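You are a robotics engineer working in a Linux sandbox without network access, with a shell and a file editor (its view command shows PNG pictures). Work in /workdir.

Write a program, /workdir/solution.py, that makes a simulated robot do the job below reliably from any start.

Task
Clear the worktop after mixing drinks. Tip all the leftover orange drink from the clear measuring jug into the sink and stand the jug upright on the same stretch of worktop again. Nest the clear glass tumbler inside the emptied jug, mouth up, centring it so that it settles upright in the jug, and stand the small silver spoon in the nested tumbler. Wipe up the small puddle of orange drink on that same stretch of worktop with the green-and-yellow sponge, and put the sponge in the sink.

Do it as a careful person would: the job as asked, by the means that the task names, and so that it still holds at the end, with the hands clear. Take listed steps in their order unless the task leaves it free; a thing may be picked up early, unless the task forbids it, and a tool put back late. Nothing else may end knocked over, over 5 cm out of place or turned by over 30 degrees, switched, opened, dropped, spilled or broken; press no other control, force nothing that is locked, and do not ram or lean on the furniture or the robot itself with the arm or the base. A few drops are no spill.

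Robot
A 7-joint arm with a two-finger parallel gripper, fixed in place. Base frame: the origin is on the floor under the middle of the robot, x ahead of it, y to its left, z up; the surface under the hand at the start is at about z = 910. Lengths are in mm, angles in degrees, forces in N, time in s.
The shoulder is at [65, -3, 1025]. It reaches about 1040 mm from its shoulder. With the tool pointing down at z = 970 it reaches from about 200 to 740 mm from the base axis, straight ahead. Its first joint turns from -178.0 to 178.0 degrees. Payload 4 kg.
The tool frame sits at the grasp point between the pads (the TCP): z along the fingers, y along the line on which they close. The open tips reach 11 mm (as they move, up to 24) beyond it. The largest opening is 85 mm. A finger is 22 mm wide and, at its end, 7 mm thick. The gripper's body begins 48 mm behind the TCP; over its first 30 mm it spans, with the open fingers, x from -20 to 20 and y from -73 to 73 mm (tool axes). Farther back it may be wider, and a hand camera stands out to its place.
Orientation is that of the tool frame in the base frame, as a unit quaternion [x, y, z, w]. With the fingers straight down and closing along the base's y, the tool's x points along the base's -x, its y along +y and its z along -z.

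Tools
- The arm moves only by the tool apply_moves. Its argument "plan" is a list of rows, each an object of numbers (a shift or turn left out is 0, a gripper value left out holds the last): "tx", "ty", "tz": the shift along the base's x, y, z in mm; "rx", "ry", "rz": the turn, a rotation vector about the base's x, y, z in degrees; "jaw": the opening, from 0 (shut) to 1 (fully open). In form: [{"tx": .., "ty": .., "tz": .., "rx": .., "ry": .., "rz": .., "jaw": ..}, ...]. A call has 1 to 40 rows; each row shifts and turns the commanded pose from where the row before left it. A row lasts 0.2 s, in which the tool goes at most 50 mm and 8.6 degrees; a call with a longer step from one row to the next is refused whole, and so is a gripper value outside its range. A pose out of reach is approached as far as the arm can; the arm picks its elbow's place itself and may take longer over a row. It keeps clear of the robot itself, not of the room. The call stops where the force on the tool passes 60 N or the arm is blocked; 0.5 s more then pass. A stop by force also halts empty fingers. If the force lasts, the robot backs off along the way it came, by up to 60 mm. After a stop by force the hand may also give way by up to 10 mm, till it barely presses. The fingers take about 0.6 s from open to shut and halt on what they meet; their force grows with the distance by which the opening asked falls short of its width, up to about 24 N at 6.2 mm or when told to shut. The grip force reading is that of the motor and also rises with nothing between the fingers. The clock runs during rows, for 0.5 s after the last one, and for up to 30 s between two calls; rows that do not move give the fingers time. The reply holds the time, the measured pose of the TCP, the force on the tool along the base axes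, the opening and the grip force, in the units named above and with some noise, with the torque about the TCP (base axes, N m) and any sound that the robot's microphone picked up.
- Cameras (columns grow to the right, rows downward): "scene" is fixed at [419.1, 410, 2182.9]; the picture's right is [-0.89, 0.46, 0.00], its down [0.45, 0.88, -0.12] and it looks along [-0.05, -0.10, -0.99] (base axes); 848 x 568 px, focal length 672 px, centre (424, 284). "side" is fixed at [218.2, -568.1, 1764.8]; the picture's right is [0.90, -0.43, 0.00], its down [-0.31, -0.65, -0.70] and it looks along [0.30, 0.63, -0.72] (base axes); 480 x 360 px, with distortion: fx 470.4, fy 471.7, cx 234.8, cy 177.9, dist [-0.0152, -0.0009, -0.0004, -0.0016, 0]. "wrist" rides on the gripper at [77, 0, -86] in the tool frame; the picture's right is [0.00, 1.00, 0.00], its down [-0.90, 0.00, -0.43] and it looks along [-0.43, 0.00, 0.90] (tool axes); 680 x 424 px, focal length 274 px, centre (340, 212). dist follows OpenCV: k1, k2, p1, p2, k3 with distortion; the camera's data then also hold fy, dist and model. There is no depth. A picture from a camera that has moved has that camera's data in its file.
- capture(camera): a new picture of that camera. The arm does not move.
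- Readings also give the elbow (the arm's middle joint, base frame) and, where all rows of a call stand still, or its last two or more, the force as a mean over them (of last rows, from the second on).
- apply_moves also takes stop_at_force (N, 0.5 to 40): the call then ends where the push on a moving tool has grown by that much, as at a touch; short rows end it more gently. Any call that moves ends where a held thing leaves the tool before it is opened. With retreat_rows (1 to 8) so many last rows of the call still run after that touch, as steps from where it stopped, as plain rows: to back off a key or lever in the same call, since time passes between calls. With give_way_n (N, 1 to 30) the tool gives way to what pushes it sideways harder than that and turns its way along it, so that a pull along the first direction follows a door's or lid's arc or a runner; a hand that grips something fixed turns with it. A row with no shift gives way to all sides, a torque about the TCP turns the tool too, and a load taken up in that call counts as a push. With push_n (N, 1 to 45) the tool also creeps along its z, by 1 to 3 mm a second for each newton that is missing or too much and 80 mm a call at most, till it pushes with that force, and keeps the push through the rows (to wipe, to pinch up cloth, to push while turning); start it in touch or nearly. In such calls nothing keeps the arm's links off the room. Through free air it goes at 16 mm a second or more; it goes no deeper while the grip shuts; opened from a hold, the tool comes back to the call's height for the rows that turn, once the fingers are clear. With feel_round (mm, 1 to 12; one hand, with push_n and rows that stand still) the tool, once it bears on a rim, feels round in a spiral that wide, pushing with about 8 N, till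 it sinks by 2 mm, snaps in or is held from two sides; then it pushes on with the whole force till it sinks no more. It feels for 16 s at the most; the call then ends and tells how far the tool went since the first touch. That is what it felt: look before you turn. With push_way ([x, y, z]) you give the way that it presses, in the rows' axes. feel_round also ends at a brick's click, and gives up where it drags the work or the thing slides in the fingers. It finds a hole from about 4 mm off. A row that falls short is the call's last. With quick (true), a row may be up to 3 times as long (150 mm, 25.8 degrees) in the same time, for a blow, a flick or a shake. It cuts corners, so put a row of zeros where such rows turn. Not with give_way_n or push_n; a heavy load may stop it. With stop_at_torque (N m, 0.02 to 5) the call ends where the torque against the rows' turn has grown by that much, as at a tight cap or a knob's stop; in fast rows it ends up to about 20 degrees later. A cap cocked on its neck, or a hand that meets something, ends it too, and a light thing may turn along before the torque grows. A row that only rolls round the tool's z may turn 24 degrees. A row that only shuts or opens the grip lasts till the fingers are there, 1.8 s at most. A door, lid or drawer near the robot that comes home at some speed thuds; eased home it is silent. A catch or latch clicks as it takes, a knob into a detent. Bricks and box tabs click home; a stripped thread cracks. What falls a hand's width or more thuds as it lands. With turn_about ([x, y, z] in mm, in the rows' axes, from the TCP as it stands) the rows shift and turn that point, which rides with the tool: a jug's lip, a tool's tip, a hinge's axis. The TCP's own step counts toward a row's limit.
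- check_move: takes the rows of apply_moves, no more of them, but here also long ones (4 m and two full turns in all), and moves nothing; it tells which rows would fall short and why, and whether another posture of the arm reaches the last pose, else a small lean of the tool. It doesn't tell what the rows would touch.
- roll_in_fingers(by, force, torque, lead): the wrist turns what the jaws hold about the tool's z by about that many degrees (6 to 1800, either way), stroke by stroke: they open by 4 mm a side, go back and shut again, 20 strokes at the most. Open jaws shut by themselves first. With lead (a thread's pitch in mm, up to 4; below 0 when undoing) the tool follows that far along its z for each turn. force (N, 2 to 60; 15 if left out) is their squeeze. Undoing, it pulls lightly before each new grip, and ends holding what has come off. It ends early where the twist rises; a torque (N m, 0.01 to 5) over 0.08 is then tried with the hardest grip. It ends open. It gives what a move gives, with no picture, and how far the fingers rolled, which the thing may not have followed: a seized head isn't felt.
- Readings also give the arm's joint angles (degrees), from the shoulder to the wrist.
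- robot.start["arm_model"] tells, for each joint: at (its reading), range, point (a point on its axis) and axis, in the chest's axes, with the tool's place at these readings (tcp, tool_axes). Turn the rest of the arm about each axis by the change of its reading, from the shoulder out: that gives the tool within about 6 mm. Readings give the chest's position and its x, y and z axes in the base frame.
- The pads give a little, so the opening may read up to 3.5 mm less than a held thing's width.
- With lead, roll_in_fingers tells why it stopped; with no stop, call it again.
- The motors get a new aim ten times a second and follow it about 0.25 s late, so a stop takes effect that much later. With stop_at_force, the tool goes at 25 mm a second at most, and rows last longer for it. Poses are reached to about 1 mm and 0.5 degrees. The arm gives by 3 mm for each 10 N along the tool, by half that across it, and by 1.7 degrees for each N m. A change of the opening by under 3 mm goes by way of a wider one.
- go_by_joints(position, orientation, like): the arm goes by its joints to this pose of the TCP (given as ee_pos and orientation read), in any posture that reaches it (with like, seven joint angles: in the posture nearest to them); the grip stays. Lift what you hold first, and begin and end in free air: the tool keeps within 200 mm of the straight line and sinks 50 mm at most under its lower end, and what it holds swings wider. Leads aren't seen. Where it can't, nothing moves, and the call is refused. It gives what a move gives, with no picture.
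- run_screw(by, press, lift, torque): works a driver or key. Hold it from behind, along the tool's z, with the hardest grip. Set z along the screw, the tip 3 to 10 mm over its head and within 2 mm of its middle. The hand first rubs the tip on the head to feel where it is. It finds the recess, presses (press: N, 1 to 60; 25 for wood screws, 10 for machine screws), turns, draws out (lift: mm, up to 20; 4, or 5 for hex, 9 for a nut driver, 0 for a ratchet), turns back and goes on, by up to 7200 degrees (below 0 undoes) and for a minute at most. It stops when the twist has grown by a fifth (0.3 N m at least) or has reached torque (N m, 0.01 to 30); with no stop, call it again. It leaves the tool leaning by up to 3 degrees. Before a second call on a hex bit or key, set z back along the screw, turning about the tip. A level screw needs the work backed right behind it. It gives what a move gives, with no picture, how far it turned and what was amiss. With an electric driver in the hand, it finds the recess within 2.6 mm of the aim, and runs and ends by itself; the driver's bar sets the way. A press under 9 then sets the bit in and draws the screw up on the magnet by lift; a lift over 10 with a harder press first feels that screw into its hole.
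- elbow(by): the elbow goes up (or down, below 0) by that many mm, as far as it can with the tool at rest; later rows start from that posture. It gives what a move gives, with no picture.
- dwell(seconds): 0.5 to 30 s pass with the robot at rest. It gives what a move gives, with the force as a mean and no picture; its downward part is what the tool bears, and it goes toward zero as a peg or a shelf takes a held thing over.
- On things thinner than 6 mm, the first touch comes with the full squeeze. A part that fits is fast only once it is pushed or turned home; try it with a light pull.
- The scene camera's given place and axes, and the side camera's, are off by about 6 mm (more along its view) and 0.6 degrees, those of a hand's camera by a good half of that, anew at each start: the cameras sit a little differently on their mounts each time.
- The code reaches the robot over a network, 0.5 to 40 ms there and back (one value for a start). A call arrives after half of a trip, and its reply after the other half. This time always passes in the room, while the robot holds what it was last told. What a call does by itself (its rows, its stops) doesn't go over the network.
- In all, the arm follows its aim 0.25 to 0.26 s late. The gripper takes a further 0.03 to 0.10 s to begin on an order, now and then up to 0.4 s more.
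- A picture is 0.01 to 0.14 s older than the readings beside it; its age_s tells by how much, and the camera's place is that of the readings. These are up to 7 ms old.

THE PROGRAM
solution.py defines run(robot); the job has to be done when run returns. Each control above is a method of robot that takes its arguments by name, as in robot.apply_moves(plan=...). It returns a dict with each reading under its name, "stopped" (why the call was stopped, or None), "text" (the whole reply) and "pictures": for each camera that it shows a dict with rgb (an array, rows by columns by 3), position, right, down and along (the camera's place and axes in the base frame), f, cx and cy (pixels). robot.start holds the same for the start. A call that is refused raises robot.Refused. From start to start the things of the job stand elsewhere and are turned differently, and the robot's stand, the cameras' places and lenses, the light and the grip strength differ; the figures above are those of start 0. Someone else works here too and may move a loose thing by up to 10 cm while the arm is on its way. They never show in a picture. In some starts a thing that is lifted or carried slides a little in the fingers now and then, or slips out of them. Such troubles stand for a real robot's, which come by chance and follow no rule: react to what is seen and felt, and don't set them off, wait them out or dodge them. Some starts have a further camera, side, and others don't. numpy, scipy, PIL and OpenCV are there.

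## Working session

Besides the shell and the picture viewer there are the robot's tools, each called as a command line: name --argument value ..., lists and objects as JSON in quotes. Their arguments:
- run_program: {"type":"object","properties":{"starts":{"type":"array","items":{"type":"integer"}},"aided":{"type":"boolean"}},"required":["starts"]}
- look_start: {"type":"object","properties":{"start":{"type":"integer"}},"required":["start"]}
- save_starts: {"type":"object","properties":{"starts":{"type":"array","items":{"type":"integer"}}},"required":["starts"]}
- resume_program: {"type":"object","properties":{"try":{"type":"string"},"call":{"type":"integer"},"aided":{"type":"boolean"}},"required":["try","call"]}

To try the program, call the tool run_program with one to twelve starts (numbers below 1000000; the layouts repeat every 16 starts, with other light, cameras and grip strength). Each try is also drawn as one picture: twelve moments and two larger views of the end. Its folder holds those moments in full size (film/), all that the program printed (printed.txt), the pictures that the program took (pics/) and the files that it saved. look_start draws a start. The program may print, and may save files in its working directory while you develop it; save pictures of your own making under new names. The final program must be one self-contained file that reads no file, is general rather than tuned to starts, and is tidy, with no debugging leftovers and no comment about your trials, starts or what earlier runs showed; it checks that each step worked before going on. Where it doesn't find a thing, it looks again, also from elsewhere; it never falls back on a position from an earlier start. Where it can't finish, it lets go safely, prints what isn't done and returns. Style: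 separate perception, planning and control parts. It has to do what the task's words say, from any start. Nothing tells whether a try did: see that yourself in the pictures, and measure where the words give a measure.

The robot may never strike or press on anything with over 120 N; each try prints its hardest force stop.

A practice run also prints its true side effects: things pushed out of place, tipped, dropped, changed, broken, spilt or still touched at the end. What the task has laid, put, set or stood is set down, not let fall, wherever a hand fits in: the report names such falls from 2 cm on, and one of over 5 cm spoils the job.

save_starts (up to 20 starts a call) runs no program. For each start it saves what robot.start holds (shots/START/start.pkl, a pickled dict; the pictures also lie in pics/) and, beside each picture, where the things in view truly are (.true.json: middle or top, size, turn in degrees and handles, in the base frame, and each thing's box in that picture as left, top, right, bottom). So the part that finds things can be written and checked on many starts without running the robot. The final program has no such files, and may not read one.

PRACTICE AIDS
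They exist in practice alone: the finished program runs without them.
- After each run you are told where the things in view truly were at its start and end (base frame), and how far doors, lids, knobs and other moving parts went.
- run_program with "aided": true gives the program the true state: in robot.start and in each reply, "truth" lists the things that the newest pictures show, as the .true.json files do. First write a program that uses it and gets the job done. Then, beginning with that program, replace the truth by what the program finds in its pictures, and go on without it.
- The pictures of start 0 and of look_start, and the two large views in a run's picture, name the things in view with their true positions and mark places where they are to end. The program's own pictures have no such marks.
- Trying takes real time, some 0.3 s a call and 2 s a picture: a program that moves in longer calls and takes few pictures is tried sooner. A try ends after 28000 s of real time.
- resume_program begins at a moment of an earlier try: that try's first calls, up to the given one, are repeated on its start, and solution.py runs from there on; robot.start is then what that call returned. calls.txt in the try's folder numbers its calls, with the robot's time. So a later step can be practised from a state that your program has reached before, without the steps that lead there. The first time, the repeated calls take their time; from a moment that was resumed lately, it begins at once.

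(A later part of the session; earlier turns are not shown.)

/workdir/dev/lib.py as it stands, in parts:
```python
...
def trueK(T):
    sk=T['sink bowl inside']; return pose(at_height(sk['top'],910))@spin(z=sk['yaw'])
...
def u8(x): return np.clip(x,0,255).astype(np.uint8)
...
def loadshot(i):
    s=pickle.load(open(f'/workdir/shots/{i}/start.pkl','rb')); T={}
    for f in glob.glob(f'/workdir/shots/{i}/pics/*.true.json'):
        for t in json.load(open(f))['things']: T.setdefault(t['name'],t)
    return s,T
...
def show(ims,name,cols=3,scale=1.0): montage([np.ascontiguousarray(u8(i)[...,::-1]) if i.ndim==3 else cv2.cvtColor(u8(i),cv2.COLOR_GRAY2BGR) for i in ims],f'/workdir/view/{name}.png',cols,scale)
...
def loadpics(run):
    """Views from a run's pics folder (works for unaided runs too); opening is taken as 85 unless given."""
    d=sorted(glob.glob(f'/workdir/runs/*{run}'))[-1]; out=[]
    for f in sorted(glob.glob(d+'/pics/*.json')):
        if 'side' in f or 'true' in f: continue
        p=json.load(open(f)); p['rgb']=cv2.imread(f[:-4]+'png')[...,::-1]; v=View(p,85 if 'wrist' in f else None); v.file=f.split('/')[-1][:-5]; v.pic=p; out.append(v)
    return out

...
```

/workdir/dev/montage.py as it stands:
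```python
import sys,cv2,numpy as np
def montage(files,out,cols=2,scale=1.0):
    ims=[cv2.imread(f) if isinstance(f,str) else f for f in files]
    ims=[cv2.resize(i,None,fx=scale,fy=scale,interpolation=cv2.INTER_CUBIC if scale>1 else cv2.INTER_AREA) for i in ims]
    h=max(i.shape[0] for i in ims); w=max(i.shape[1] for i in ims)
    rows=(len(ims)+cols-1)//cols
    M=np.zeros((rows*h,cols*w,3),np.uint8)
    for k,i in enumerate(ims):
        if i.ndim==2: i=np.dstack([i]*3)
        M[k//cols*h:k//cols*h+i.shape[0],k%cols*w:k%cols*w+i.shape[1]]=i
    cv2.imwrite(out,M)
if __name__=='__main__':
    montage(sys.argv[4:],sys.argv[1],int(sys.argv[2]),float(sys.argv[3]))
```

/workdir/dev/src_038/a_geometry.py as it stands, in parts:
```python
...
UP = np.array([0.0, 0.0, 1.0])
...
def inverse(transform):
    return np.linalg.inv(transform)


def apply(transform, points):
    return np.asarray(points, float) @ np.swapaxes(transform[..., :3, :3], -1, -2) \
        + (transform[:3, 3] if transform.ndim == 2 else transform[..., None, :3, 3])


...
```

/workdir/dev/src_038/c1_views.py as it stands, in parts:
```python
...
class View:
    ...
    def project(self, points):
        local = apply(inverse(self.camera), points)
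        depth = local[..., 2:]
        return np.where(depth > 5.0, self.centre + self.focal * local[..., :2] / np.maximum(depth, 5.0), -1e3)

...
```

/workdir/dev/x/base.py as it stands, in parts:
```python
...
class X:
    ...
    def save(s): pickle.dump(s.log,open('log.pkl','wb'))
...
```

run_program --starts '[260,261,262,263,264,265,266,267,268,269,270,271]'

```text
start 260: the program ran to its end; ended at 579 s after 232 calls; force stops 0; side effects: none; picture: runs/038_start260/film.png
truly, at the start (base frame, mm): sponge middle [399.0, -347.0, 926.0]; sink bowl inside top [543.0, 200.0, 740.0], turned -90.0 degrees; measuring jug middle [606.0, -542.0, 982.0], turned 9.0 degrees; sink bowl middle [544.0, 200.0, 752.0], turned -90.0 degrees; right sink unit worktop top [538.0, -447.0, 910.0], turned -90.0 degrees; tumbler middle [620.0, -344.0, 956.0], turned 129.0 degrees; spoon middle [391.0, -611.0, 919.0], turned 82.0 degrees
truly, at the end (base frame, mm): sponge middle [506.0, 91.0, 756.0]; sink bowl inside top [543.0, 200.0, 740.0], turned -90.0 degrees; measuring jug middle [592.0, -157.0, 982.0], turned 43.0 degrees; sink bowl middle [544.0, 200.0, 752.0], turned -90.0 degrees; right sink unit worktop top [538.0, -447.0, 910.0], turned -90.0 degrees; tumbler middle [585.0, -163.0, 960.0], turned 81.0 degrees; spoon middle [591.0, -184.0, 1006.0], turned 104.0 degrees; tap spout middle [700.0, 200.0, 1182.0], turned to 0.0 degrees (shut 0.0, open 60.0); tap lever middle [778.0, 140.0, 982.0], turned to -0.0 degrees (shut 0.0, open 40.0); plug middle [772.0, 390.0, 926.0], turned -90.0 degrees
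truly, parts that move: sink unit cupboard drawer slides from 0 (shut) to 475 (open) mm: 0 at the start, 0 to 0 on the way, 0 at the end; tap spout turns from 0 (shut) to 60 (open) degrees: 0 at the start, 0 to 0 on the way, 0 at the end; tap lever turns from 0 (shut) to 40 (open) degrees: -0 at the start, -0 to -0 on the way, -0 at the end
Trouble: the tumbler has moved
The job is done.

start 261: the program ran to its end; ended at 474 s after 188 calls; force stops 0; side effects: none; picture: runs/038_start261/film.png
truly, at the start (base frame, mm): sponge middle [565.0, -242.0, 926.0]; sink bowl inside top [593.0, 200.0, 740.0], turned -90.0 degrees; measuring jug middle [598.0, -503.0, 982.0], turned -1.0 degrees; sink bowl middle [595.0, 200.0, 752.0], turned -90.0 degrees; right sink unit worktop top [588.0, -448.0, 910.0], turned -90.0 degrees; tumbler middle [634.0, -364.0, 956.0], turned -170.0 degrees; spoon middle [397.0, -599.0, 919.0], turned 155.0 degrees
truly, at the end (base frame, mm): sponge middle [555.0, 92.0, 756.0]; sink bowl inside top [593.0, 200.0, 740.0], turned -90.0 degrees; measuring jug middle [440.0, -384.0, 982.0], turned 13.0 degrees; sink bowl middle [595.0, 200.0, 752.0], turned -90.0 degrees; right sink unit worktop top [588.0, -448.0, 910.0], turned -90.0 degrees; tumbler middle [429.0, -392.0, 960.0], turned -179.0 degrees; spoon middle [447.0, -396.0, 1008.0], turned 166.0 degrees; tap spout middle [750.0, 200.0, 1182.0], turned to 0.0 degrees (shut 0.0, open 60.0); tap lever middle [828.0, 140.0, 982.0], turned to -0.0 degrees (shut 0.0, open 40.0); plug middle [822.0, 390.0, 926.0], turned -90.0 degrees
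truly, parts that move: sink unit cupboard drawer slides from 0 (shut) to 475 (open) mm: 0 at the start, 0 to 0 on the way, 0 at the end; tap spout turns from 0 (shut) to 60 (open) degrees: 0 at the start, 0 to 0 on the way, 0 at the end; tap lever turns from 0 (shut) to 40 (open) degrees: -0 at the start, -0 to -0 on the way, -0 at the end; right sink unit sink cupboard door turns from 0 (shut) to 94 (open) degrees: 0 at the start, 0 to 0 on the way, 0 at the end
The job is done.

start 262: the program ran to its end; ended at 470 s after 193 calls; force stops 0; side effects: none; picture: runs/038_start262/film.png
truly, at the start (base frame, mm): sponge middle [815.0, 455.0, 926.0]; sink bowl inside top [278.0, 632.0, 740.0], turned -45.0 degrees; measuring jug middle [758.0, 152.0, 982.0], turned 90.0 degrees; sink bowl middle [279.0, 633.0, 752.0], turned -45.0 degrees; right sink unit worktop top [732.0, 170.0, 910.0], turned -45.0 degrees; tumbler middle [595.0, 471.0, 956.0], turned 2.0 degrees; spoon middle [486.0, 101.0, 919.0], turned -153.0 degrees
truly, at the end (base frame, mm): sponge middle [331.0, 525.0, 756.0]; sink bowl inside top [278.0, 632.0, 740.0], turned -45.0 degrees; measuring jug middle [623.0, -30.0, 982.0], turned 69.0 degrees; sink bowl middle [279.0, 633.0, 752.0], turned -45.0 degrees; right sink unit worktop top [732.0, 170.0, 910.0], turned -45.0 degrees; tumbler middle [618.0, -46.0, 960.0], turned -20.0 degrees; spoon middle [633.0, -32.0, 1006.0], turned -136.0 degrees; tap spout middle [389.0, 743.0, 1182.0], turned to 0.0 degrees (shut 0.0, open 60.0); tap lever middle [486.0, 756.0, 982.0], turned to -0.0 degrees (shut 0.0, open 40.0); plug middle [305.0, 928.0, 926.0], turned -45.0 degrees
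truly, parts that move: tap spout turns from 0 (shut) to 60 (open) degrees: 0 at the start, 0 to 0 on the way, 0 at the end; sink unit cupboard drawer slides from 0 (shut) to 475 (open) mm: 0 at the start, 0 to 0 on the way, 0 at the end; tap lever turns from 0 (shut) to 40 (open) degrees: -0 at the start, -0 to -0 on the way, -0 at the end; spray bottle trigger turns from 0 (shut) to 20 (open) degrees: -0 at the start, -0 to -0 on the way, -0 at the end; right sink unit sink cupboard door turns from 0 (shut) to 94 (open) degrees: 0 at the start, 0 to 0 on the way, 0 at the end
The job is done.

start 263: the program ran to its end; ended at 1374 s after 540 calls; force stops 0; side effects: none; picture: runs/038_start263/film.png
truly, at the start (base frame, mm): sponge middle [895.0, -196.0, 926.0]; sink bowl inside top [643.0, 250.0, 740.0], turned -90.0 degrees; measuring jug middle [706.0, -402.0, 982.0], turned 104.0 degrees; sink bowl middle [644.0, 250.0, 752.0], turned -90.0 degrees; right sink unit worktop top [638.0, -397.0, 910.0], turned -90.0 degrees; tumbler middle [645.0, -175.0, 956.0], turned 166.0 degrees; spoon middle [444.0, -352.0, 919.0], turned 145.0 degrees
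truly, at the end (base frame, mm): sponge middle [643.0, 140.0, 756.0]; sink bowl inside top [643.0, 250.0, 740.0], turned -90.0 degrees; measuring jug middle [564.0, -283.0, 982.0], turned 92.0 degrees; sink bowl middle [644.0, 250.0, 752.0], turned -90.0 degrees; right sink unit worktop top [638.0, -397.0, 910.0], turned -90.0 degrees; tumbler middle [564.0, -299.0, 960.0], turned 165.0 degrees; spoon middle [582.0, -282.0, 1004.0], turned -133.0 degrees; tap spout middle [800.0, 250.0, 1182.0], turned to 0.0 degrees (shut 0.0, open 60.0); tap lever middle [878.0, 190.0, 982.0], turned to -0.0 degrees (shut 0.0, open 40.0); plug middle [872.0, 440.0, 926.0], turned -90.0 degrees
truly, parts that move: tap spout turns from 0 (shut) to 60 (open) degrees: 0 at the start, 0 to 0 on the way, 0 at the end; sink unit cupboard drawer slides from 0 (shut) to 475 (open) mm: 0 at the start, 0 to 0 on the way, 0 at the end; tap lever turns from 0 (shut) to 40 (open) degrees: -0 at the start, -0 to -0 on the way, -0 at the end; spray bottle trigger turns from 0 (shut) to 20 (open) degrees: -0 at the start, -0 to -0 on the way, -0 at the end
Trouble: the spoon slipped out of the fingers
Trouble: the spoon slipped out of the fingers
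Trouble: the spoon is not to be seen
Trouble: the spoon is not where it was
Trouble: the spoon slipped out of the fingers
Trouble: the spoon is not to be seen
Trouble: the spoon does not go into the tumbler
Trouble: the spoon slipped out of the fingers
Trouble: the spoon does not go into the tumbler
The job is done.

start 264: the program ran to its end; ended at 429 s after 173 calls; force stops 0; side effects: none; picture: runs/038_start264/film.png
truly, at the start (base frame, mm): sponge middle [630.0, 216.0, 926.0]; sink bowl inside top [313.0, 596.0, 740.0], turned -45.0 degrees; measuring jug middle [794.0, 156.0, 982.0], turned -60.0 degrees; sink bowl middle [314.0, 597.0, 752.0], turned -45.0 degrees; right sink unit worktop top [768.0, 135.0, 910.0], turned -45.0 degrees; tumbler middle [779.0, 452.0, 956.0], turned -157.0 degrees; spoon middle [745.0, -204.0, 919.0], turned -84.0 degrees
truly, at the end (base frame, mm): sponge middle [362.0, 491.0, 756.0]; sink bowl inside top [313.0, 596.0, 740.0], turned -45.0 degrees; measuring jug middle [605.0, 7.0, 982.0], turned -57.0 degrees; sink bowl middle [314.0, 597.0, 752.0], turned -45.0 degrees; right sink unit worktop top [768.0, 135.0, 910.0], turned -45.0 degrees; tumbler middle [595.0, 20.0, 960.0], turned -148.0 degrees; spoon middle [609.0, 4.0, 1006.0], turned 134.0 degrees; tap spout middle [424.0, 707.0, 1182.0], turned to 0.0 degrees (shut 0.0, open 60.0); tap lever middle [522.0, 720.0, 982.0], turned to -0.0 degrees (shut 0.0, open 40.0); plug middle [341.0, 892.0, 926.0], turned -45.0 degrees
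truly, parts that move: tap spout turns from 0 (shut) to 60 (open) degrees: 0 at the start, 0 to 0 on the way, 0 at the end; tap lever turns from 0 (shut) to 40 (open) degrees: -0 at the start, -0 to -0 on the way, -0 at the end; sink unit cupboard drawer slides from 0 (shut) to 475 (open) mm: 0 at the start, 0 to 0 on the way, 0 at the end
The job is done.

start 265: the program ran to its end; ended at 419 s after 173 calls; force stops 0; side effects: none; picture: runs/038_start265/film.png
truly, at the start (base frame, mm): sponge middle [542.0, 350.0, 926.0]; sink bowl inside top [243.0, 596.0, 740.0], turned -45.0 degrees; measuring jug middle [779.0, 152.0, 982.0], turned -83.0 degrees; sink bowl middle [244.0, 597.0, 752.0], turned -45.0 degrees; right sink unit worktop top [697.0, 135.0, 910.0], turned -45.0 degrees; tumbler middle [718.0, 352.0, 956.0], turned -52.0 degrees; spoon middle [597.0, 34.0, 919.0], turned -115.0 degrees; tap spout middle [354.0, 707.0, 1182.0], turned to 0.0 degrees (shut 0.0, open 60.0)
truly, at the end (base frame, mm): sponge middle [296.0, 494.0, 756.0]; sink bowl inside top [243.0, 596.0, 740.0], turned -45.0 degrees; measuring jug middle [660.0, -123.0, 982.0], turned -71.0 degrees; sink bowl middle [244.0, 597.0, 752.0], turned -45.0 degrees; right sink unit worktop top [697.0, 135.0, 910.0], turned -45.0 degrees; tumbler middle [653.0, -108.0, 960.0], turned -42.0 degrees; spoon middle [669.0, -122.0, 1006.0], turned 134.0 degrees; tap spout middle [354.0, 707.0, 1182.0], turned to 0.0 degrees (shut 0.0, open 60.0); tap lever middle [451.0, 720.0, 982.0], turned to -0.0 degrees (shut 0.0, open 40.0); plug middle [270.0, 892.0, 926.0], turned -45.0 degrees
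truly, parts that move: tap spout turns from 0 (shut) to 60 (open) degrees: 0 at the start, 0 to 0 on the way, 0 at the end; sink unit cupboard drawer slides from 0 (shut) to 475 (open) mm: 0 at the start, 0 to 0 on the way, 0 at the end; tap lever turns from 0 (shut) to 40 (open) degrees: -0 at the start, -0 to -0 on the way, -0 at the end; right sink unit sink cupboard door turns from 0 (shut) to 94 (open) degrees: 0 at the start, 0 to 0 on the way, 0 at the end
The job is done.

start 266: the program ran to its end; ended at 505 s after 208 calls; force stops 0; side effects: none; picture: runs/038_start266/film.png
truly, at the start (base frame, mm): sponge middle [663.0, 288.0, 926.0]; sink bowl inside top [278.0, 561.0, 740.0], turned -45.0 degrees; measuring jug middle [795.0, 145.0, 982.0], turned -45.0 degrees; sink bowl middle [279.0, 562.0, 752.0], turned -45.0 degrees; right sink unit worktop top [732.0, 99.0, 910.0], turned -45.0 degrees; tumbler middle [660.0, 74.0, 956.0], turned 69.0 degrees; spoon middle [824.0, -204.0, 919.0], turned -82.0 degrees; tap spout middle [389.0, 672.0, 1182.0], turned to 0.0 degrees (shut 0.0, open 60.0)
truly, at the end (base frame, mm): sponge middle [328.0, 456.0, 756.0]; sink bowl inside top [278.0, 561.0, 740.0], turned -45.0 degrees; measuring jug middle [593.0, -89.0, 982.0], turned -67.0 degrees; sink bowl middle [279.0, 562.0, 752.0], turned -45.0 degrees; right sink unit worktop top [732.0, 99.0, 910.0], turned -45.0 degrees; tumbler middle [585.0, -76.0, 960.0], turned 73.0 degrees; spoon middle [583.0, -110.0, 1015.0], turned 118.0 degrees; tap spout middle [389.0, 672.0, 1182.0], turned to 0.0 degrees (shut 0.0, open 60.0); tap lever middle [486.0, 685.0, 982.0], turned to -0.0 degrees (shut 0.0, open 40.0);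 plug middle [305.0, 857.0, 926.0], turned -45.0 degrees
truly, parts that move: tap spout turns from 0 (shut) to 60 (open) degrees: 0 at the start, 0 to 0 on the way, 0 at the end; sink unit cupboard drawer slides from 0 (shut) to 475 (open) mm: 0 at the start, 0 to 0 on the way, 0 at the end; tap lever turns from 0 (shut) to 40 (open) degrees: -0 at the start, -0 to -0 on the way, -0 at the end; right sink unit sink cupboard door turns from 0 (shut) to 94 (open) degrees: 0 at the start, 0 to 0 on the way, 0 at the end
Trouble: the fingers missed the spoon
The job is done.

start 267: the program ran to its end; ended at 557 s after 225 calls; force stops 0; side effects: none; picture: runs/038_start267/film.png
truly, at the start (base frame, mm): sponge middle [696.0, -236.0, 926.0]; sink bowl inside top [543.0, 200.0, 740.0], turned -90.0 degrees; measuring jug middle [595.0, -471.0, 982.0], turned 92.0 degrees; sink bowl middle [544.0, 200.0, 752.0], turned -90.0 degrees; right sink unit worktop top [538.0, -447.0, 910.0], turned -90.0 degrees; tumbler middle [521.0, -234.0, 956.0], turned -126.0 degrees; spoon middle [365.0, -533.0, 919.0], turned -172.0 degrees
truly, at the end (base frame, mm): sponge middle [507.0, 90.0, 756.0]; sink bowl inside top [543.0, 200.0, 740.0], turned -90.0 degrees; measuring jug middle [352.0, -378.0, 982.0], turned 34.0 degrees; sink bowl middle [544.0, 200.0, 752.0], turned -90.0 degrees; right sink unit worktop top [538.0, -447.0, 910.0], turned -90.0 degrees; tumbler middle [338.0, -385.0, 960.0], turned 177.0 degrees; spoon middle [359.0, -381.0, 1006.0], turned -165.0 degrees; tap spout middle [700.0, 200.0, 1182.0], turned to 0.0 degrees (shut 0.0, open 60.0); tap lever middle [778.0, 140.0, 982.0], turned to -0.0 degrees (shut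 0.0, open 40.0)
truly, parts that move: sink unit cupboard drawer slides from 0 (shut) to 475 (open) mm: 0 at the start, 0 to 0 on the way, 0 at the end; tap spout turns from 0 (shut) to 60 (open) degrees: 0 at the start, 0 to 0 on the way, 0 at the end; tap lever turns from 0 (shut) to 40 (open) degrees: -0 at the start, -0 to -0 on the way, -0 at the end
Trouble: the tumbler has moved
The job is done.

start 268: the program ran to its end; ended at 438 s after 180 calls; force stops 0; side effects: none; picture: runs/038_start268/film.png
truly, at the start (base frame, mm): sponge middle [596.0, -50.0, 927.0]; sink bowl inside top [593.0, 250.0, 740.0], turned -90.0 degrees; measuring jug middle [666.0, -358.0, 982.0], turned -177.0 degrees; sink bowl middle [594.0, 250.0, 752.0], turned -90.0 degrees; right sink unit worktop top [588.0, -397.0, 910.0], turned -90.0 degrees; tumbler middle [606.0, -153.0, 956.0], turned -58.0 degrees; spoon middle [501.0, -393.0, 919.0], turned 67.0 degrees
truly, at the end (base frame, mm): sponge middle [555.0, 141.0, 756.0]; sink bowl inside top [593.0, 250.0, 740.0], turned -90.0 degrees; measuring jug middle [382.0, -396.0, 982.0], turned -106.0 degrees; sink bowl middle [594.0, 250.0, 752.0], turned -90.0 degrees; right sink unit worktop top [588.0, -397.0, 910.0], turned -90.0 degrees; tumbler middle [386.0, -386.0, 960.0], turned -70.0 degrees; spoon middle [406.0, -381.0, 1006.0], turned -163.0 degrees; tap spout middle [750.0, 250.0, 1182.0], turned to 0.0 degrees (shut 0.0, open 60.0); tap lever middle [828.0, 190.0, 982.0], turned to -0.0 degrees (shut 0.0, open 40.0); plug middle [822.0, 440.0, 926.0], turned -90.0 degrees
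truly, parts that move: sink unit cupboard drawer slides from 0 (shut) to 475 (open) mm: 0 at the start, 0 to 0 on the way, 0 at the end; tap spout turns from 0 (shut) to 60 (open) degrees: 0 at the start, 0 to 0 on the way, 0 at the end; tap lever turns from 0 (shut) to 40 (open) degrees: -0 at the start, -0 to -0 on the way, -0 at the end
The job is done.

start 269: the program ran to its end; ended at 396 s after 155 calls; force stops 0; side effects: none; picture: runs/038_start269/film.png
truly, at the start (base frame, mm): sponge middle [580.0, 475.0, 926.0]; sink bowl inside top [242.0, 596.0, 740.0], turned -45.0 degrees; measuring jug middle [663.0, 242.0, 982.0], turned -124.0 degrees; sink bowl middle [243.0, 597.0, 752.0], turned -45.0 degrees; right sink unit worktop top [697.0, 135.0, 910.0], turned -45.0 degrees; tumbler middle [459.0, 349.0, 956.0], turned 26.0 degrees; spoon middle [622.0, -136.0, 919.0], turned -5.0 degrees; tap spout middle [353.0, 707.0, 1182.0], turned to 0.0 degrees (shut 0.0, open 60.0)
truly, at the end (base frame, mm): sponge middle [294.0, 492.0, 756.0]; sink bowl inside top [242.0, 596.0, 740.0], turned -45.0 degrees; measuring jug middle [553.0, 59.0, 982.0], turned -78.0 degrees; sink bowl middle [243.0, 597.0, 752.0], turned -45.0 degrees; right sink unit worktop top [697.0, 135.0, 910.0], turned -45.0 degrees; tumbler middle [545.0, 70.0, 960.0], turned 24.0 degrees; spoon middle [565.0, 61.0, 1006.0], turned 151.0 degrees; tap spout middle [353.0, 707.0, 1182.0], turned to 0.0 degrees (shut 0.0, open 60.0); tap lever middle [451.0, 720.0, 982.0], turned to -0.0 degrees (shut 0.0, open 40.0); plug middle [270.0, 892.0, 926.0], turned -45.0 degrees
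truly, parts that move: tap spout turns from 0 (shut) to 60 (open) degrees: 0 at the start, 0 to 0 on the way, 0 at the end; sink unit cupboard drawer slides from 0 (shut) to 475 (open) mm: 0 at the start, 0 to 0 on the way, 0 at the end; tap lever turns from 0 (shut) to 40 (open) degrees: -0 at the start, -0 to -0 on the way, -0 at the end; right sink unit sink cupboard door turns from 0 (shut) to 94 (open) degrees: 0 at the start, 0 to 0 on the way, 0 at the end
The job is done.

start 270: the program ran to its end; ended at 412 s after 174 calls; force stops 0; side effects: none; picture: runs/038_start270/film.png
truly, at the start (base frame, mm): sponge middle [580.0, 407.0, 926.0]; sink bowl inside top [278.0, 631.0, 740.0], turned -45.0 degrees; measuring jug middle [777.0, 150.0, 982.0], turned -15.0 degrees; sink bowl middle [279.0, 633.0, 752.0], turned -45.0 degrees; right sink unit worktop top [732.0, 170.0, 910.0], turned -45.0 degrees; tumbler middle [701.0, 504.0, 956.0], turned -13.0 degrees; spoon middle [637.0, -9.0, 919.0], turned 15.0 degrees
truly, at the end (base frame, mm): sponge middle [329.0, 528.0, 756.0]; sink bowl inside top [278.0, 631.0, 740.0], turned -45.0 degrees; measuring jug middle [632.0, 127.0, 982.0], turned -46.0 degrees; sink bowl middle [279.0, 633.0, 752.0], turned -45.0 degrees; right sink unit worktop top [732.0, 170.0, 910.0], turned -45.0 degrees; tumbler middle [621.0, 139.0, 960.0], turned 1.0 degrees; spoon middle [631.0, 156.0, 1007.0], turned -118.0 degrees; tap spout middle [389.0, 743.0, 1182.0], turned to 0.0 degrees (shut 0.0, open 60.0); tap lever middle [486.0, 755.0, 982.0], turned to -0.0 degrees (shut 0.0, open 40.0); plug middle [305.0, 928.0, 926.0], turned -45.0 degrees
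truly, parts that move: sink unit cupboard drawer slides from 0 (shut) to 475 (open) mm: 0 at the start, 0 to 0 on the way, 0 at the end; tap spout turns from 0 (shut) to 60 (open) degrees: 0 at the start, 0 to 0 on the way, 0 at the end; tap lever turns from 0 (shut) to 40 (open) degrees: -0 at the start, -0 to -0 on the way, -0 at the end; right sink unit sink cupboard door turns from 0 (shut) to 94 (open) degrees: 0 at the start, 0 to 0 on the way, 0 at the end
The job is done.

start 271: the program ran to its end; ended at 508 s after 205 calls; force stops 0; side effects: none; picture: runs/038_start271/film.png
truly, at the start (base frame, mm): sponge middle [558.0, -321.0, 926.0]; sink bowl inside top [593.0, 200.0, 740.0], turned -90.0 degrees; measuring jug middle [522.0, -518.0, 982.0], turned -79.0 degrees; sink bowl middle [594.0, 200.0, 752.0], turned -90.0 degrees; right sink unit worktop top [588.0, -447.0, 910.0], turned -90.0 degrees; tumbler middle [680.0, -404.0, 956.0], turned -155.0 degrees; spoon middle [324.0, -440.0, 919.0], turned 86.0 degrees
truly, at the end (base frame, mm): sponge middle [556.0, 90.0, 756.0]; sink bowl inside top [593.0, 200.0, 740.0], turned -90.0 degrees; measuring jug middle [618.0, -157.0, 982.0], turned -130.0 degrees; sink bowl middle [594.0, 200.0, 752.0], turned -90.0 degrees; right sink unit worktop top [588.0, -447.0, 910.0], turned -90.0 degrees; tumbler middle [630.0, -144.0, 960.0], turned -97.0 degrees; spoon middle [647.0, -154.0, 1007.0], turned 150.0 degrees; tap spout middle [750.0, 200.0, 1182.0], turned to 0.0 degrees (shut 0.0, open 60.0); tap lever middle [828.0, 140.0, 982.0], turned to -0.0 degrees (shut 0.0, open 40.0); plug middle [822.0, 390.0, 926.0], turned -90.0 degrees
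truly, parts that move: sink unit cupboard drawer slides from 0 (shut) to 475 (open) mm: 0 at the start, 0 to 0 on the way, 0 at the end; tap spout turns from 0 (shut) to 60 (open) degrees: 0 at the start, 0 to 0 on the way, 0 at the end; tap lever turns from 0 (shut) to 40 (open) degrees: -0 at the start, -0 to -0 on the way, -0 at the end; right sink unit sink cupboard door turns from 0 (shut) to 94 (open) degrees: 0 at the start, 0 to 0 on the way, 0 at the end
The job is done.
```

```bash
cd /workdir && cat dev/final.py; ls runs/038_start266 runs/038_start266/film; ls runs/038_start266/pics | grep png | tr '\n' ' '
```

```text
from lib import *
J={212:(586,-146),213:(426,-385),214:(637,-19),215:(557,-295),216:(595,18),217:(654,-108),218:(590,-76),219:(445,-440),220:(381,-355),221:(564,61),222:(626,133),223:(610,-152)}
def crop(v,p,mm,label):
    c=v.project(p[None])[0]; r=mm*274/apply(inverse(v.camera),p)[2]
    M=np.array([[100/r,0,100-c[0]*100/r],[0,100/r,100-c[1]*100/r]]); im=cv2.warpAffine(u8(v.rgb),M,(200,200),flags=cv2.INTER_CUBIC)
    return cv2.putText(np.ascontiguousarray(im),label,(3,14),0,0.45,(255,255,0),1)
def sees(v,p,m=40):
    c=v.project(p[None])[0]; return apply(inverse(v.camera),p)[2]>50 and m<c[0]<680-m and m<c[1]<250
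ims=[]
for n,xy in J.items():
    s,T=loadshot(n%16); K=trueK(T); V=[v for v in loadpics('029_start%d'%n) if 'wrist' in v.file]; p=apply(K,[392,-160,0.]); j=np.array([*xy,1030.])
    d=lambda v,p:np.linalg.norm(v.place-p)
    a=min([v for v in V[1:8] if sees(v,p)],key=lambda v:d(v,p)); b=V[-3]
    c=[v for v in V[:-3] if sees(v,j,100) and abs(d(v,j-20*UP)-290)<75 and np.abs(v.project(j[None])[0]-[340,175]).max()<45][-1]
    ims+=[crop(a,p,75,'%d before'%n),crop(b,p,75,'after'),crop(c,j,105,c.file)]
show(ims,'final',6)
runs/038_start266:
calls.txt
film
film.png
pics
printed.txt
solution.py

runs/038_start266/film:
00_0s.png
01_13s.png
02_33s.png
03_78s.png
04_111s.png
05_145s.png
06_193s.png
07_230s.png
08_290s.png
09_350s.png
10_435s.png
11_505s.png
000_scene.png 000_side.png 000_wrist.png 001_scene.png 006_wrist.png 009_wrist.png 013_wrist.png 015_wrist.png 017_wrist.png 021_wrist.png 024_wrist.png 025_scene.png 030_wrist.png 033_wrist.png 040_wrist.png 043_wrist.png 051_wrist.png 054_wrist.png 061_wrist.png 067_wrist.png 070_wrist.png 072_wrist.png 079_wrist.png 081_wrist.png 088_wrist.png 094_wrist.png 097_wrist.png 099_wrist.png 113_wrist.png 115_wrist.png 119_wrist.png 122_wrist.png 124_wrist.png 126_wrist.png 132_wrist.png 133_scene.png 139_wrist.png 141_wrist.png 144_wrist.png 151_wrist.png 156_wrist.png 162_wrist.png 167_wrist.png 169_wrist.png 177_wrist.png 182_wrist.png 188_wrist.png 199_wrist.png 202_wrist.png 208_wrist.png 210_wrist.png 216_wrist.png 225_wrist.png 228_wrist.png 239_wrist.png 
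```

View /workdir/runs/038_start266/film.png

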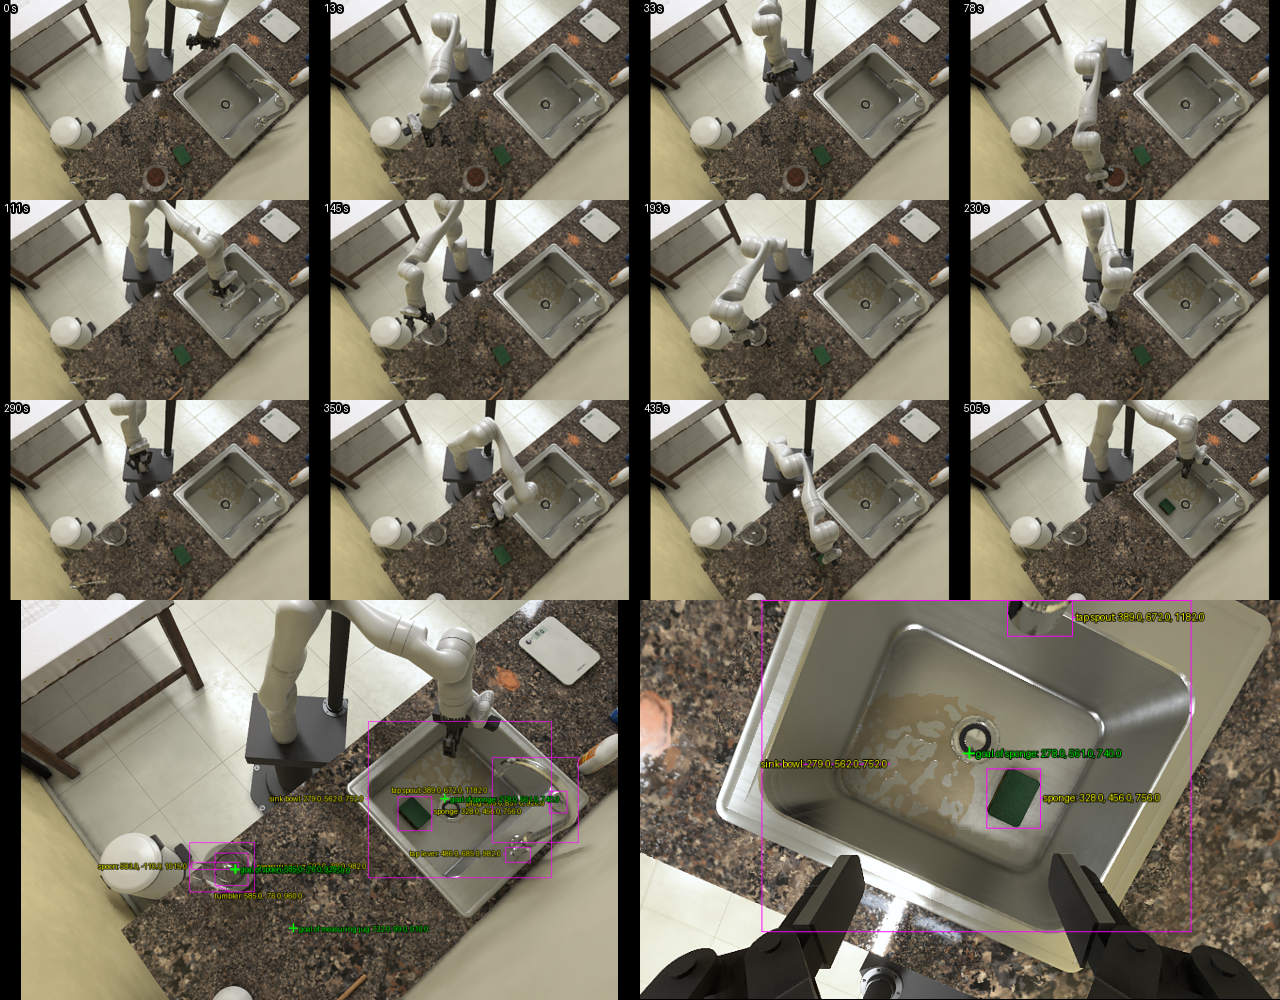

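```bash
cd /workdir/dev && cat > final.py <<'E'
import sys
from lib import *
RUN=sys.argv[1]; J=eval(sys.argv[2])
def crop(v,p,mm,label):
    c=v.project(p[None])[0]; r=mm*274/apply(inverse(v.camera),p)[2]
    M=np.array([[100/r,0,100-c[0]*100/r],[0,100/r,100-c[1]*100/r]]); im=cv2.warpAffine(u8(v.rgb),M,(200,200),flags=cv2.INTER_CUBIC)
    return cv2.putText(np.ascontiguousarray(im),label,(3,14),0,0.45,(255,255,0),1)
def sees(v,p,m=40):
    c=v.project(p[None])[0]; return apply(inverse(v.camera),p)[2]>50 and m<c[0]<680-m and m<c[1]<250
ims=[]
for n,xy in J.items():
    s,T=loadshot(n%16); K=trueK(T); V=[v for v in loadpics('%s_start%d'%(RUN,n)) if 'wrist' in v.file]; p=apply(K,[392,-160,0.]); j=np.array([*xy,1030.])
    d=lambda v,p:np.linalg.norm(v.place-p)
    a=min([v for v in V[1:8] if sees(v,p)],key=lambda v:d(v,p)); b=V[-3]
    C=[v for v in V[:-3] if sees(v,j,100) and abs(d(v,j-20*UP)-290)<75 and np.abs(v.project(j[None])[0]-[340,175]).max()<45]
    ims+=[crop(a,p,75,'%d before'%n),crop(b,p,75,'after'),crop(C[-2],j,105,C[-2].file),crop(C[-1],j,105,C[-1].file)]
show(ims,'final',8)
E
python3 final.py 038 "{260:(585,-163),261:(429,-392),262:(618,-46),263:(564,-299),264:(595,20),265:(653,-108),266:(585,-76),267:(338,-385),268:(386,-386),269:(545,70),270:(621,139),271:(630,-144)}"; cd ..; python3 - <<'E'
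from PIL import Image
W=Image.new('RGB',(1360,848))
for i,f in enumerate(['162','167','177','182']):
    im=Image.open('runs/038_start266/pics/%s_wrist.png'%f); W.paste(im.crop((170,40,510,252)).resize((680,424),Image.BICUBIC),((i%2)*680,(i//2)*424))
W.save('view/s266.png')
E
sed -n 125,160p runs/038_start266/calls.txt | cut -c1-170
```

```text
125 319.1 s capture
126 323.9 s go_by_joints
127 327.1 s go_by_joints
128 328.9 s go_by_joints
129 328.9 s capture
130 335.3 s apply_moves
131 337.0 s apply_moves
132 337.9 s apply_moves
133 338.9 s dwell
134 341.0 s apply_moves
135 341.0 s capture
136 350.3 s apply_moves
137 351.3 s dwell
138 353.7 s go_by_joints
139 353.7 s capture
140 358.3 s apply_moves
141 358.3 s capture
142 361.6 s apply_moves
143 364.3 s apply_moves
144 365.4 s apply_moves
145 366.4 s dwell
146 367.3 s apply_moves
147 369.0 s apply_moves
148 369.1 s capture
149 373.8 s go_by_joints
150 376.7 s go_by_joints
151 379.5 s go_by_joints
152 382.3 s go_by_joints
153 382.4 s capture
154 384.8 s go_by_joints
155 387.9 s go_by_joints
156 391.3 s go_by_joints
157 392.7 s go_by_joints
158 392.7 s capture
159 401.6 s apply_moves
160 403.1 s apply_moves
```

View /workdir/view/final.png

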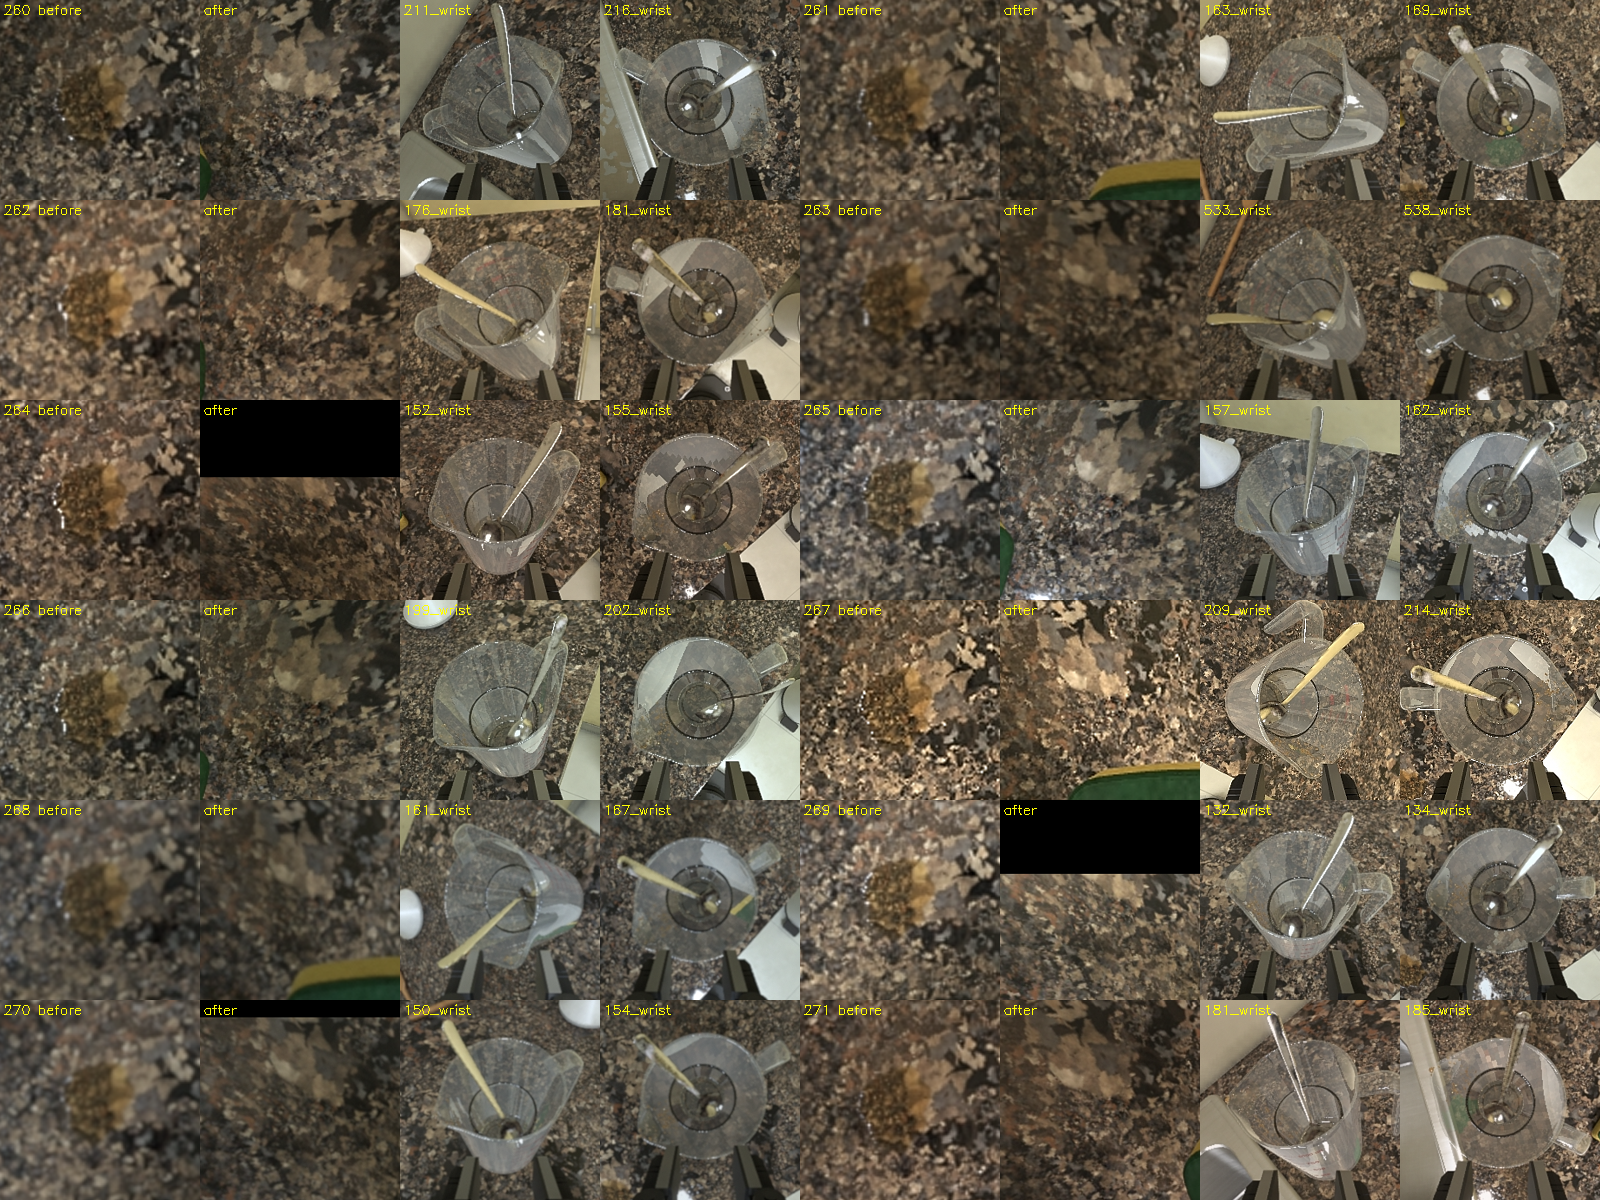

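View /workdir/view/s266.png

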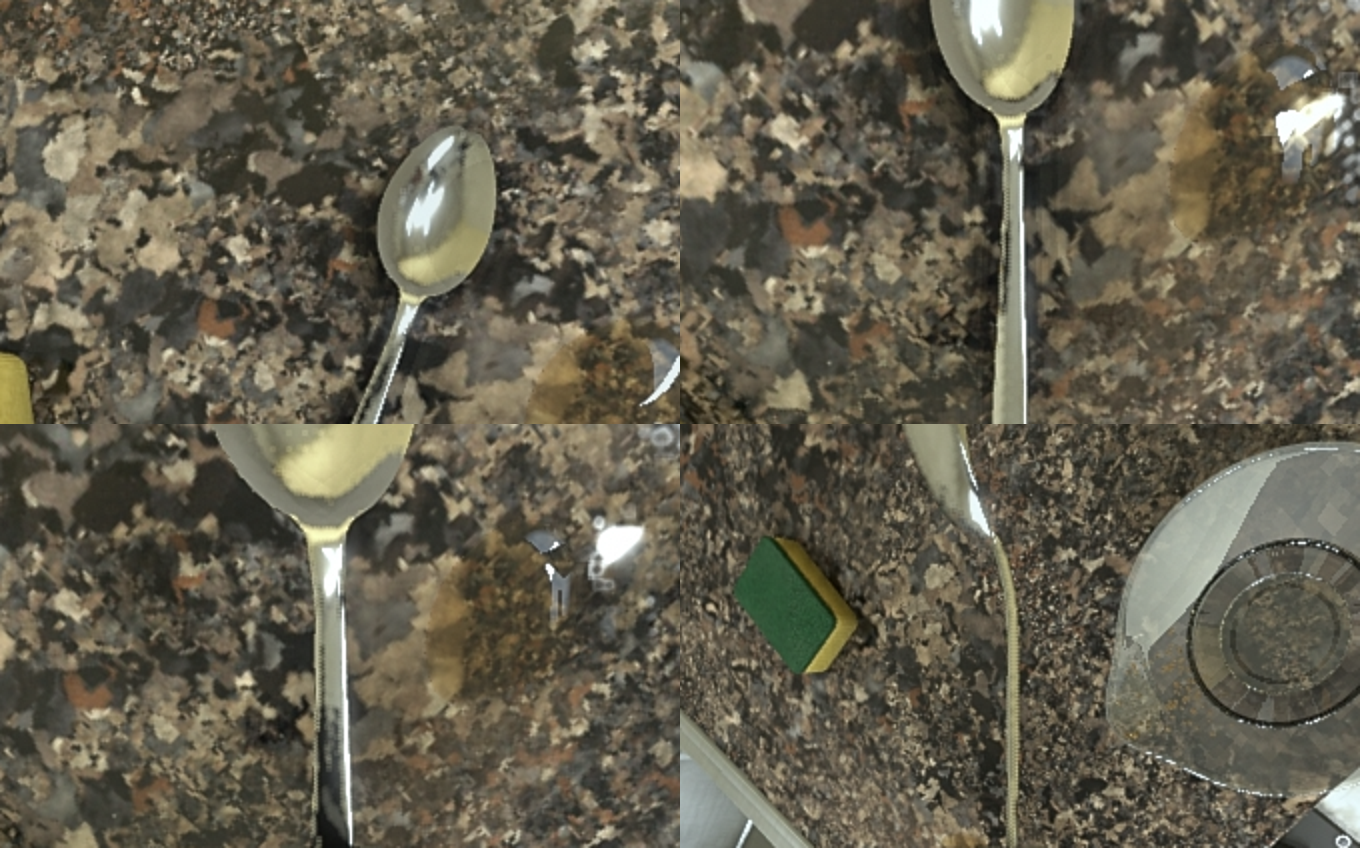

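```bash
cd /workdir && python3 - <<'E'
from PIL import Image
import glob
W=Image.new('RGB',(1360,1272))
for i,f in enumerate(['188','199','202']):
    im=Image.open('runs/038_start266/pics/%s_wrist.png'%f)
    if i: im=im.crop((170,50,510,262)).resize((680,424),Image.BICUBIC)
    W.paste(im,((i%2)*680,(i//2)*424))
for i,n in ((3,264),(4,269)):
    W.paste(Image.open(sorted(glob.glob('runs/038_start%d/pics/*wrist.png'%n))[-2]),((i%2)*680,(i//2)*424))
W.save('view/s266.png')
E
sed -n 159,168p runs/038_start266/calls.txt | cut -c1-170; cat src/b_shapes.py
```

```text
159 401.6 s apply_moves
160 403.1 s apply_moves
161 404.1 s apply_moves
162 405.1 s dwell
163 409.0 s apply_moves
164 412.2 s go_by_joints
165 414.9 s go_by_joints
166 417.5 s go_by_joints
167 419.4 s go_by_joints
168 419.4 s capture


# The kitchen frame has its origin over the middle of the sink's bowl, at worktop height. Its x
# runs along the worktop, away from the sink, and its y toward the back wall.
WORKTOP_Z = 910.0
FRONT_EDGE, BACK_WALL, FAR_END, SIDE_WALL = -311.0, 304.0, 1000.0, 1068.0
MIDDLE = np.array([640.0, 0.0, 0.0])              # of the stretch that the things are on
SINK_PLATE = (-268.0, 268.0, -223.0, 286.0)
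SINK_HALF, SINK_DEPTH = np.array([218.0, 173.0]), 170.0
TAP = [(0, 235, 35, 0, 470), (65, 235, 50, 0, 190)] + [(0, y, 28, 215, 470) for y in (45, 90, 135, 180)]

JUG_HEIGHT, JUG_RIM, JUG_FOOT, JUG_FLOOR, JUG_WALL = 145.0, 59.5, 50.0, 4.0, 3.0
JUG_SPOUT = 72.5                                 # from the axis; the spout is the jug's +x
JUG_FLARE = np.degrees(np.arctan2(JUG_RIM - JUG_FOOT, JUG_HEIGHT))
TUMBLER_HEIGHT, TUMBLER_RIM, TUMBLER_FLOOR = 92.0, 39.5, 12.0
SPOON_LENGTH = 189.0                             # the bowl is the spoon's +x
SPOON_TIP = np.array([SPOON_LENGTH / 2, 0.0, 8.0])
SPOON_POST = (85.0, 190.0)                       # radius and height round the jug with the spoon in it
SPONGE_SIZE = np.array([90.0, 61.0, 31.0])

CAMERA_ON_TOOL = np.array([77.0, 0.0, -86.0])
CAMERA_PITCH = 25.4
FULLY_OPEN = 85.0
MAST = [(-65, 155, 25, 700, 1700), (-65, 155, 90, 1475, 1700)]     # on the robot's stand, in the base frame


def fingertip(opening):
    """How far the fingertips reach beyond the TCP: the fingers swing on links as they close."""
    return np.sqrt(57.5 ** 2 - (opening / 2 - 5.5) ** 2) - 33.0


KEPT_UPRIGHT = ("jug", "tumbler")
STRAY = 100.0                                    # how far someone may have moved a thing since it was seen

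# Each loose thing as upright posts along its x: x, radius, height.
POSTS = {"jug": [(0, 61, 145), (55, 18, 145), (-82, 20, 130)],
         "tumbler": [(0, 40, 92)],
         "spoon": [(-80, 15, 8), (-50, 15, 12), (-20, 15, 15), (10, 15, 18), (45, 20, 18), (74, 21, 16)],
         "sponge": [(-20, 37, 32), (20, 37, 32)]}

# Each of them as balls, for when it is carried: x, y, z, radius.
BALLS = {"jug": [(0, 0, 50, 55), (0, 0, 95, 58), (55, 0, 130, 16), (-85, 0, 115, 17), (-90, 0, 70, 14)]
                + [(*(38 * heading(a)[:2]), 11, 12) for a in range(0, 360, 45)]
                + [(*(48 * heading(a)[:2]), 134, 12) for a in range(45, 360, 45)],
         "tumbler": [(0, 0, 55, 40)] + [(*(24 * heading(a)[:2]), 10, 11) for a in range(0, 360, 60)],
         "spoon": [(-88, 0, 3, 7), (-30, 0, 10, 7), (10, 0, 14, 7), (50, 0, 10, 18), (77, 0, 10, 18)],
         "sponge": [(x, y, 15, 16) for x in (-30, 0, 30) for y in (-15, 15)]}


@dataclass
class Things:
    """Where the things are. Each pose has its origin under the thing's middle and its z up."""
    kitchen: np.ndarray
    jug: np.ndarray = None
    tumbler: np.ndarray = None                           # while it stands on the worktop
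    nested: np.ndarray = None                            # the tumbler in the jug, in the jug's frame
    spoon: np.ndarray = None                             # while it lies on the worktop
    spoon_stands: bool = False
    sponge: np.ndarray = None
    puddle: np.ndarray = None
    puddle_radius: float = 0.0
    bystanders: list = field(default_factory=list)       # x, y, radius, height

    @property
    def level(self):
        return self.kitchen[2, 3]
```

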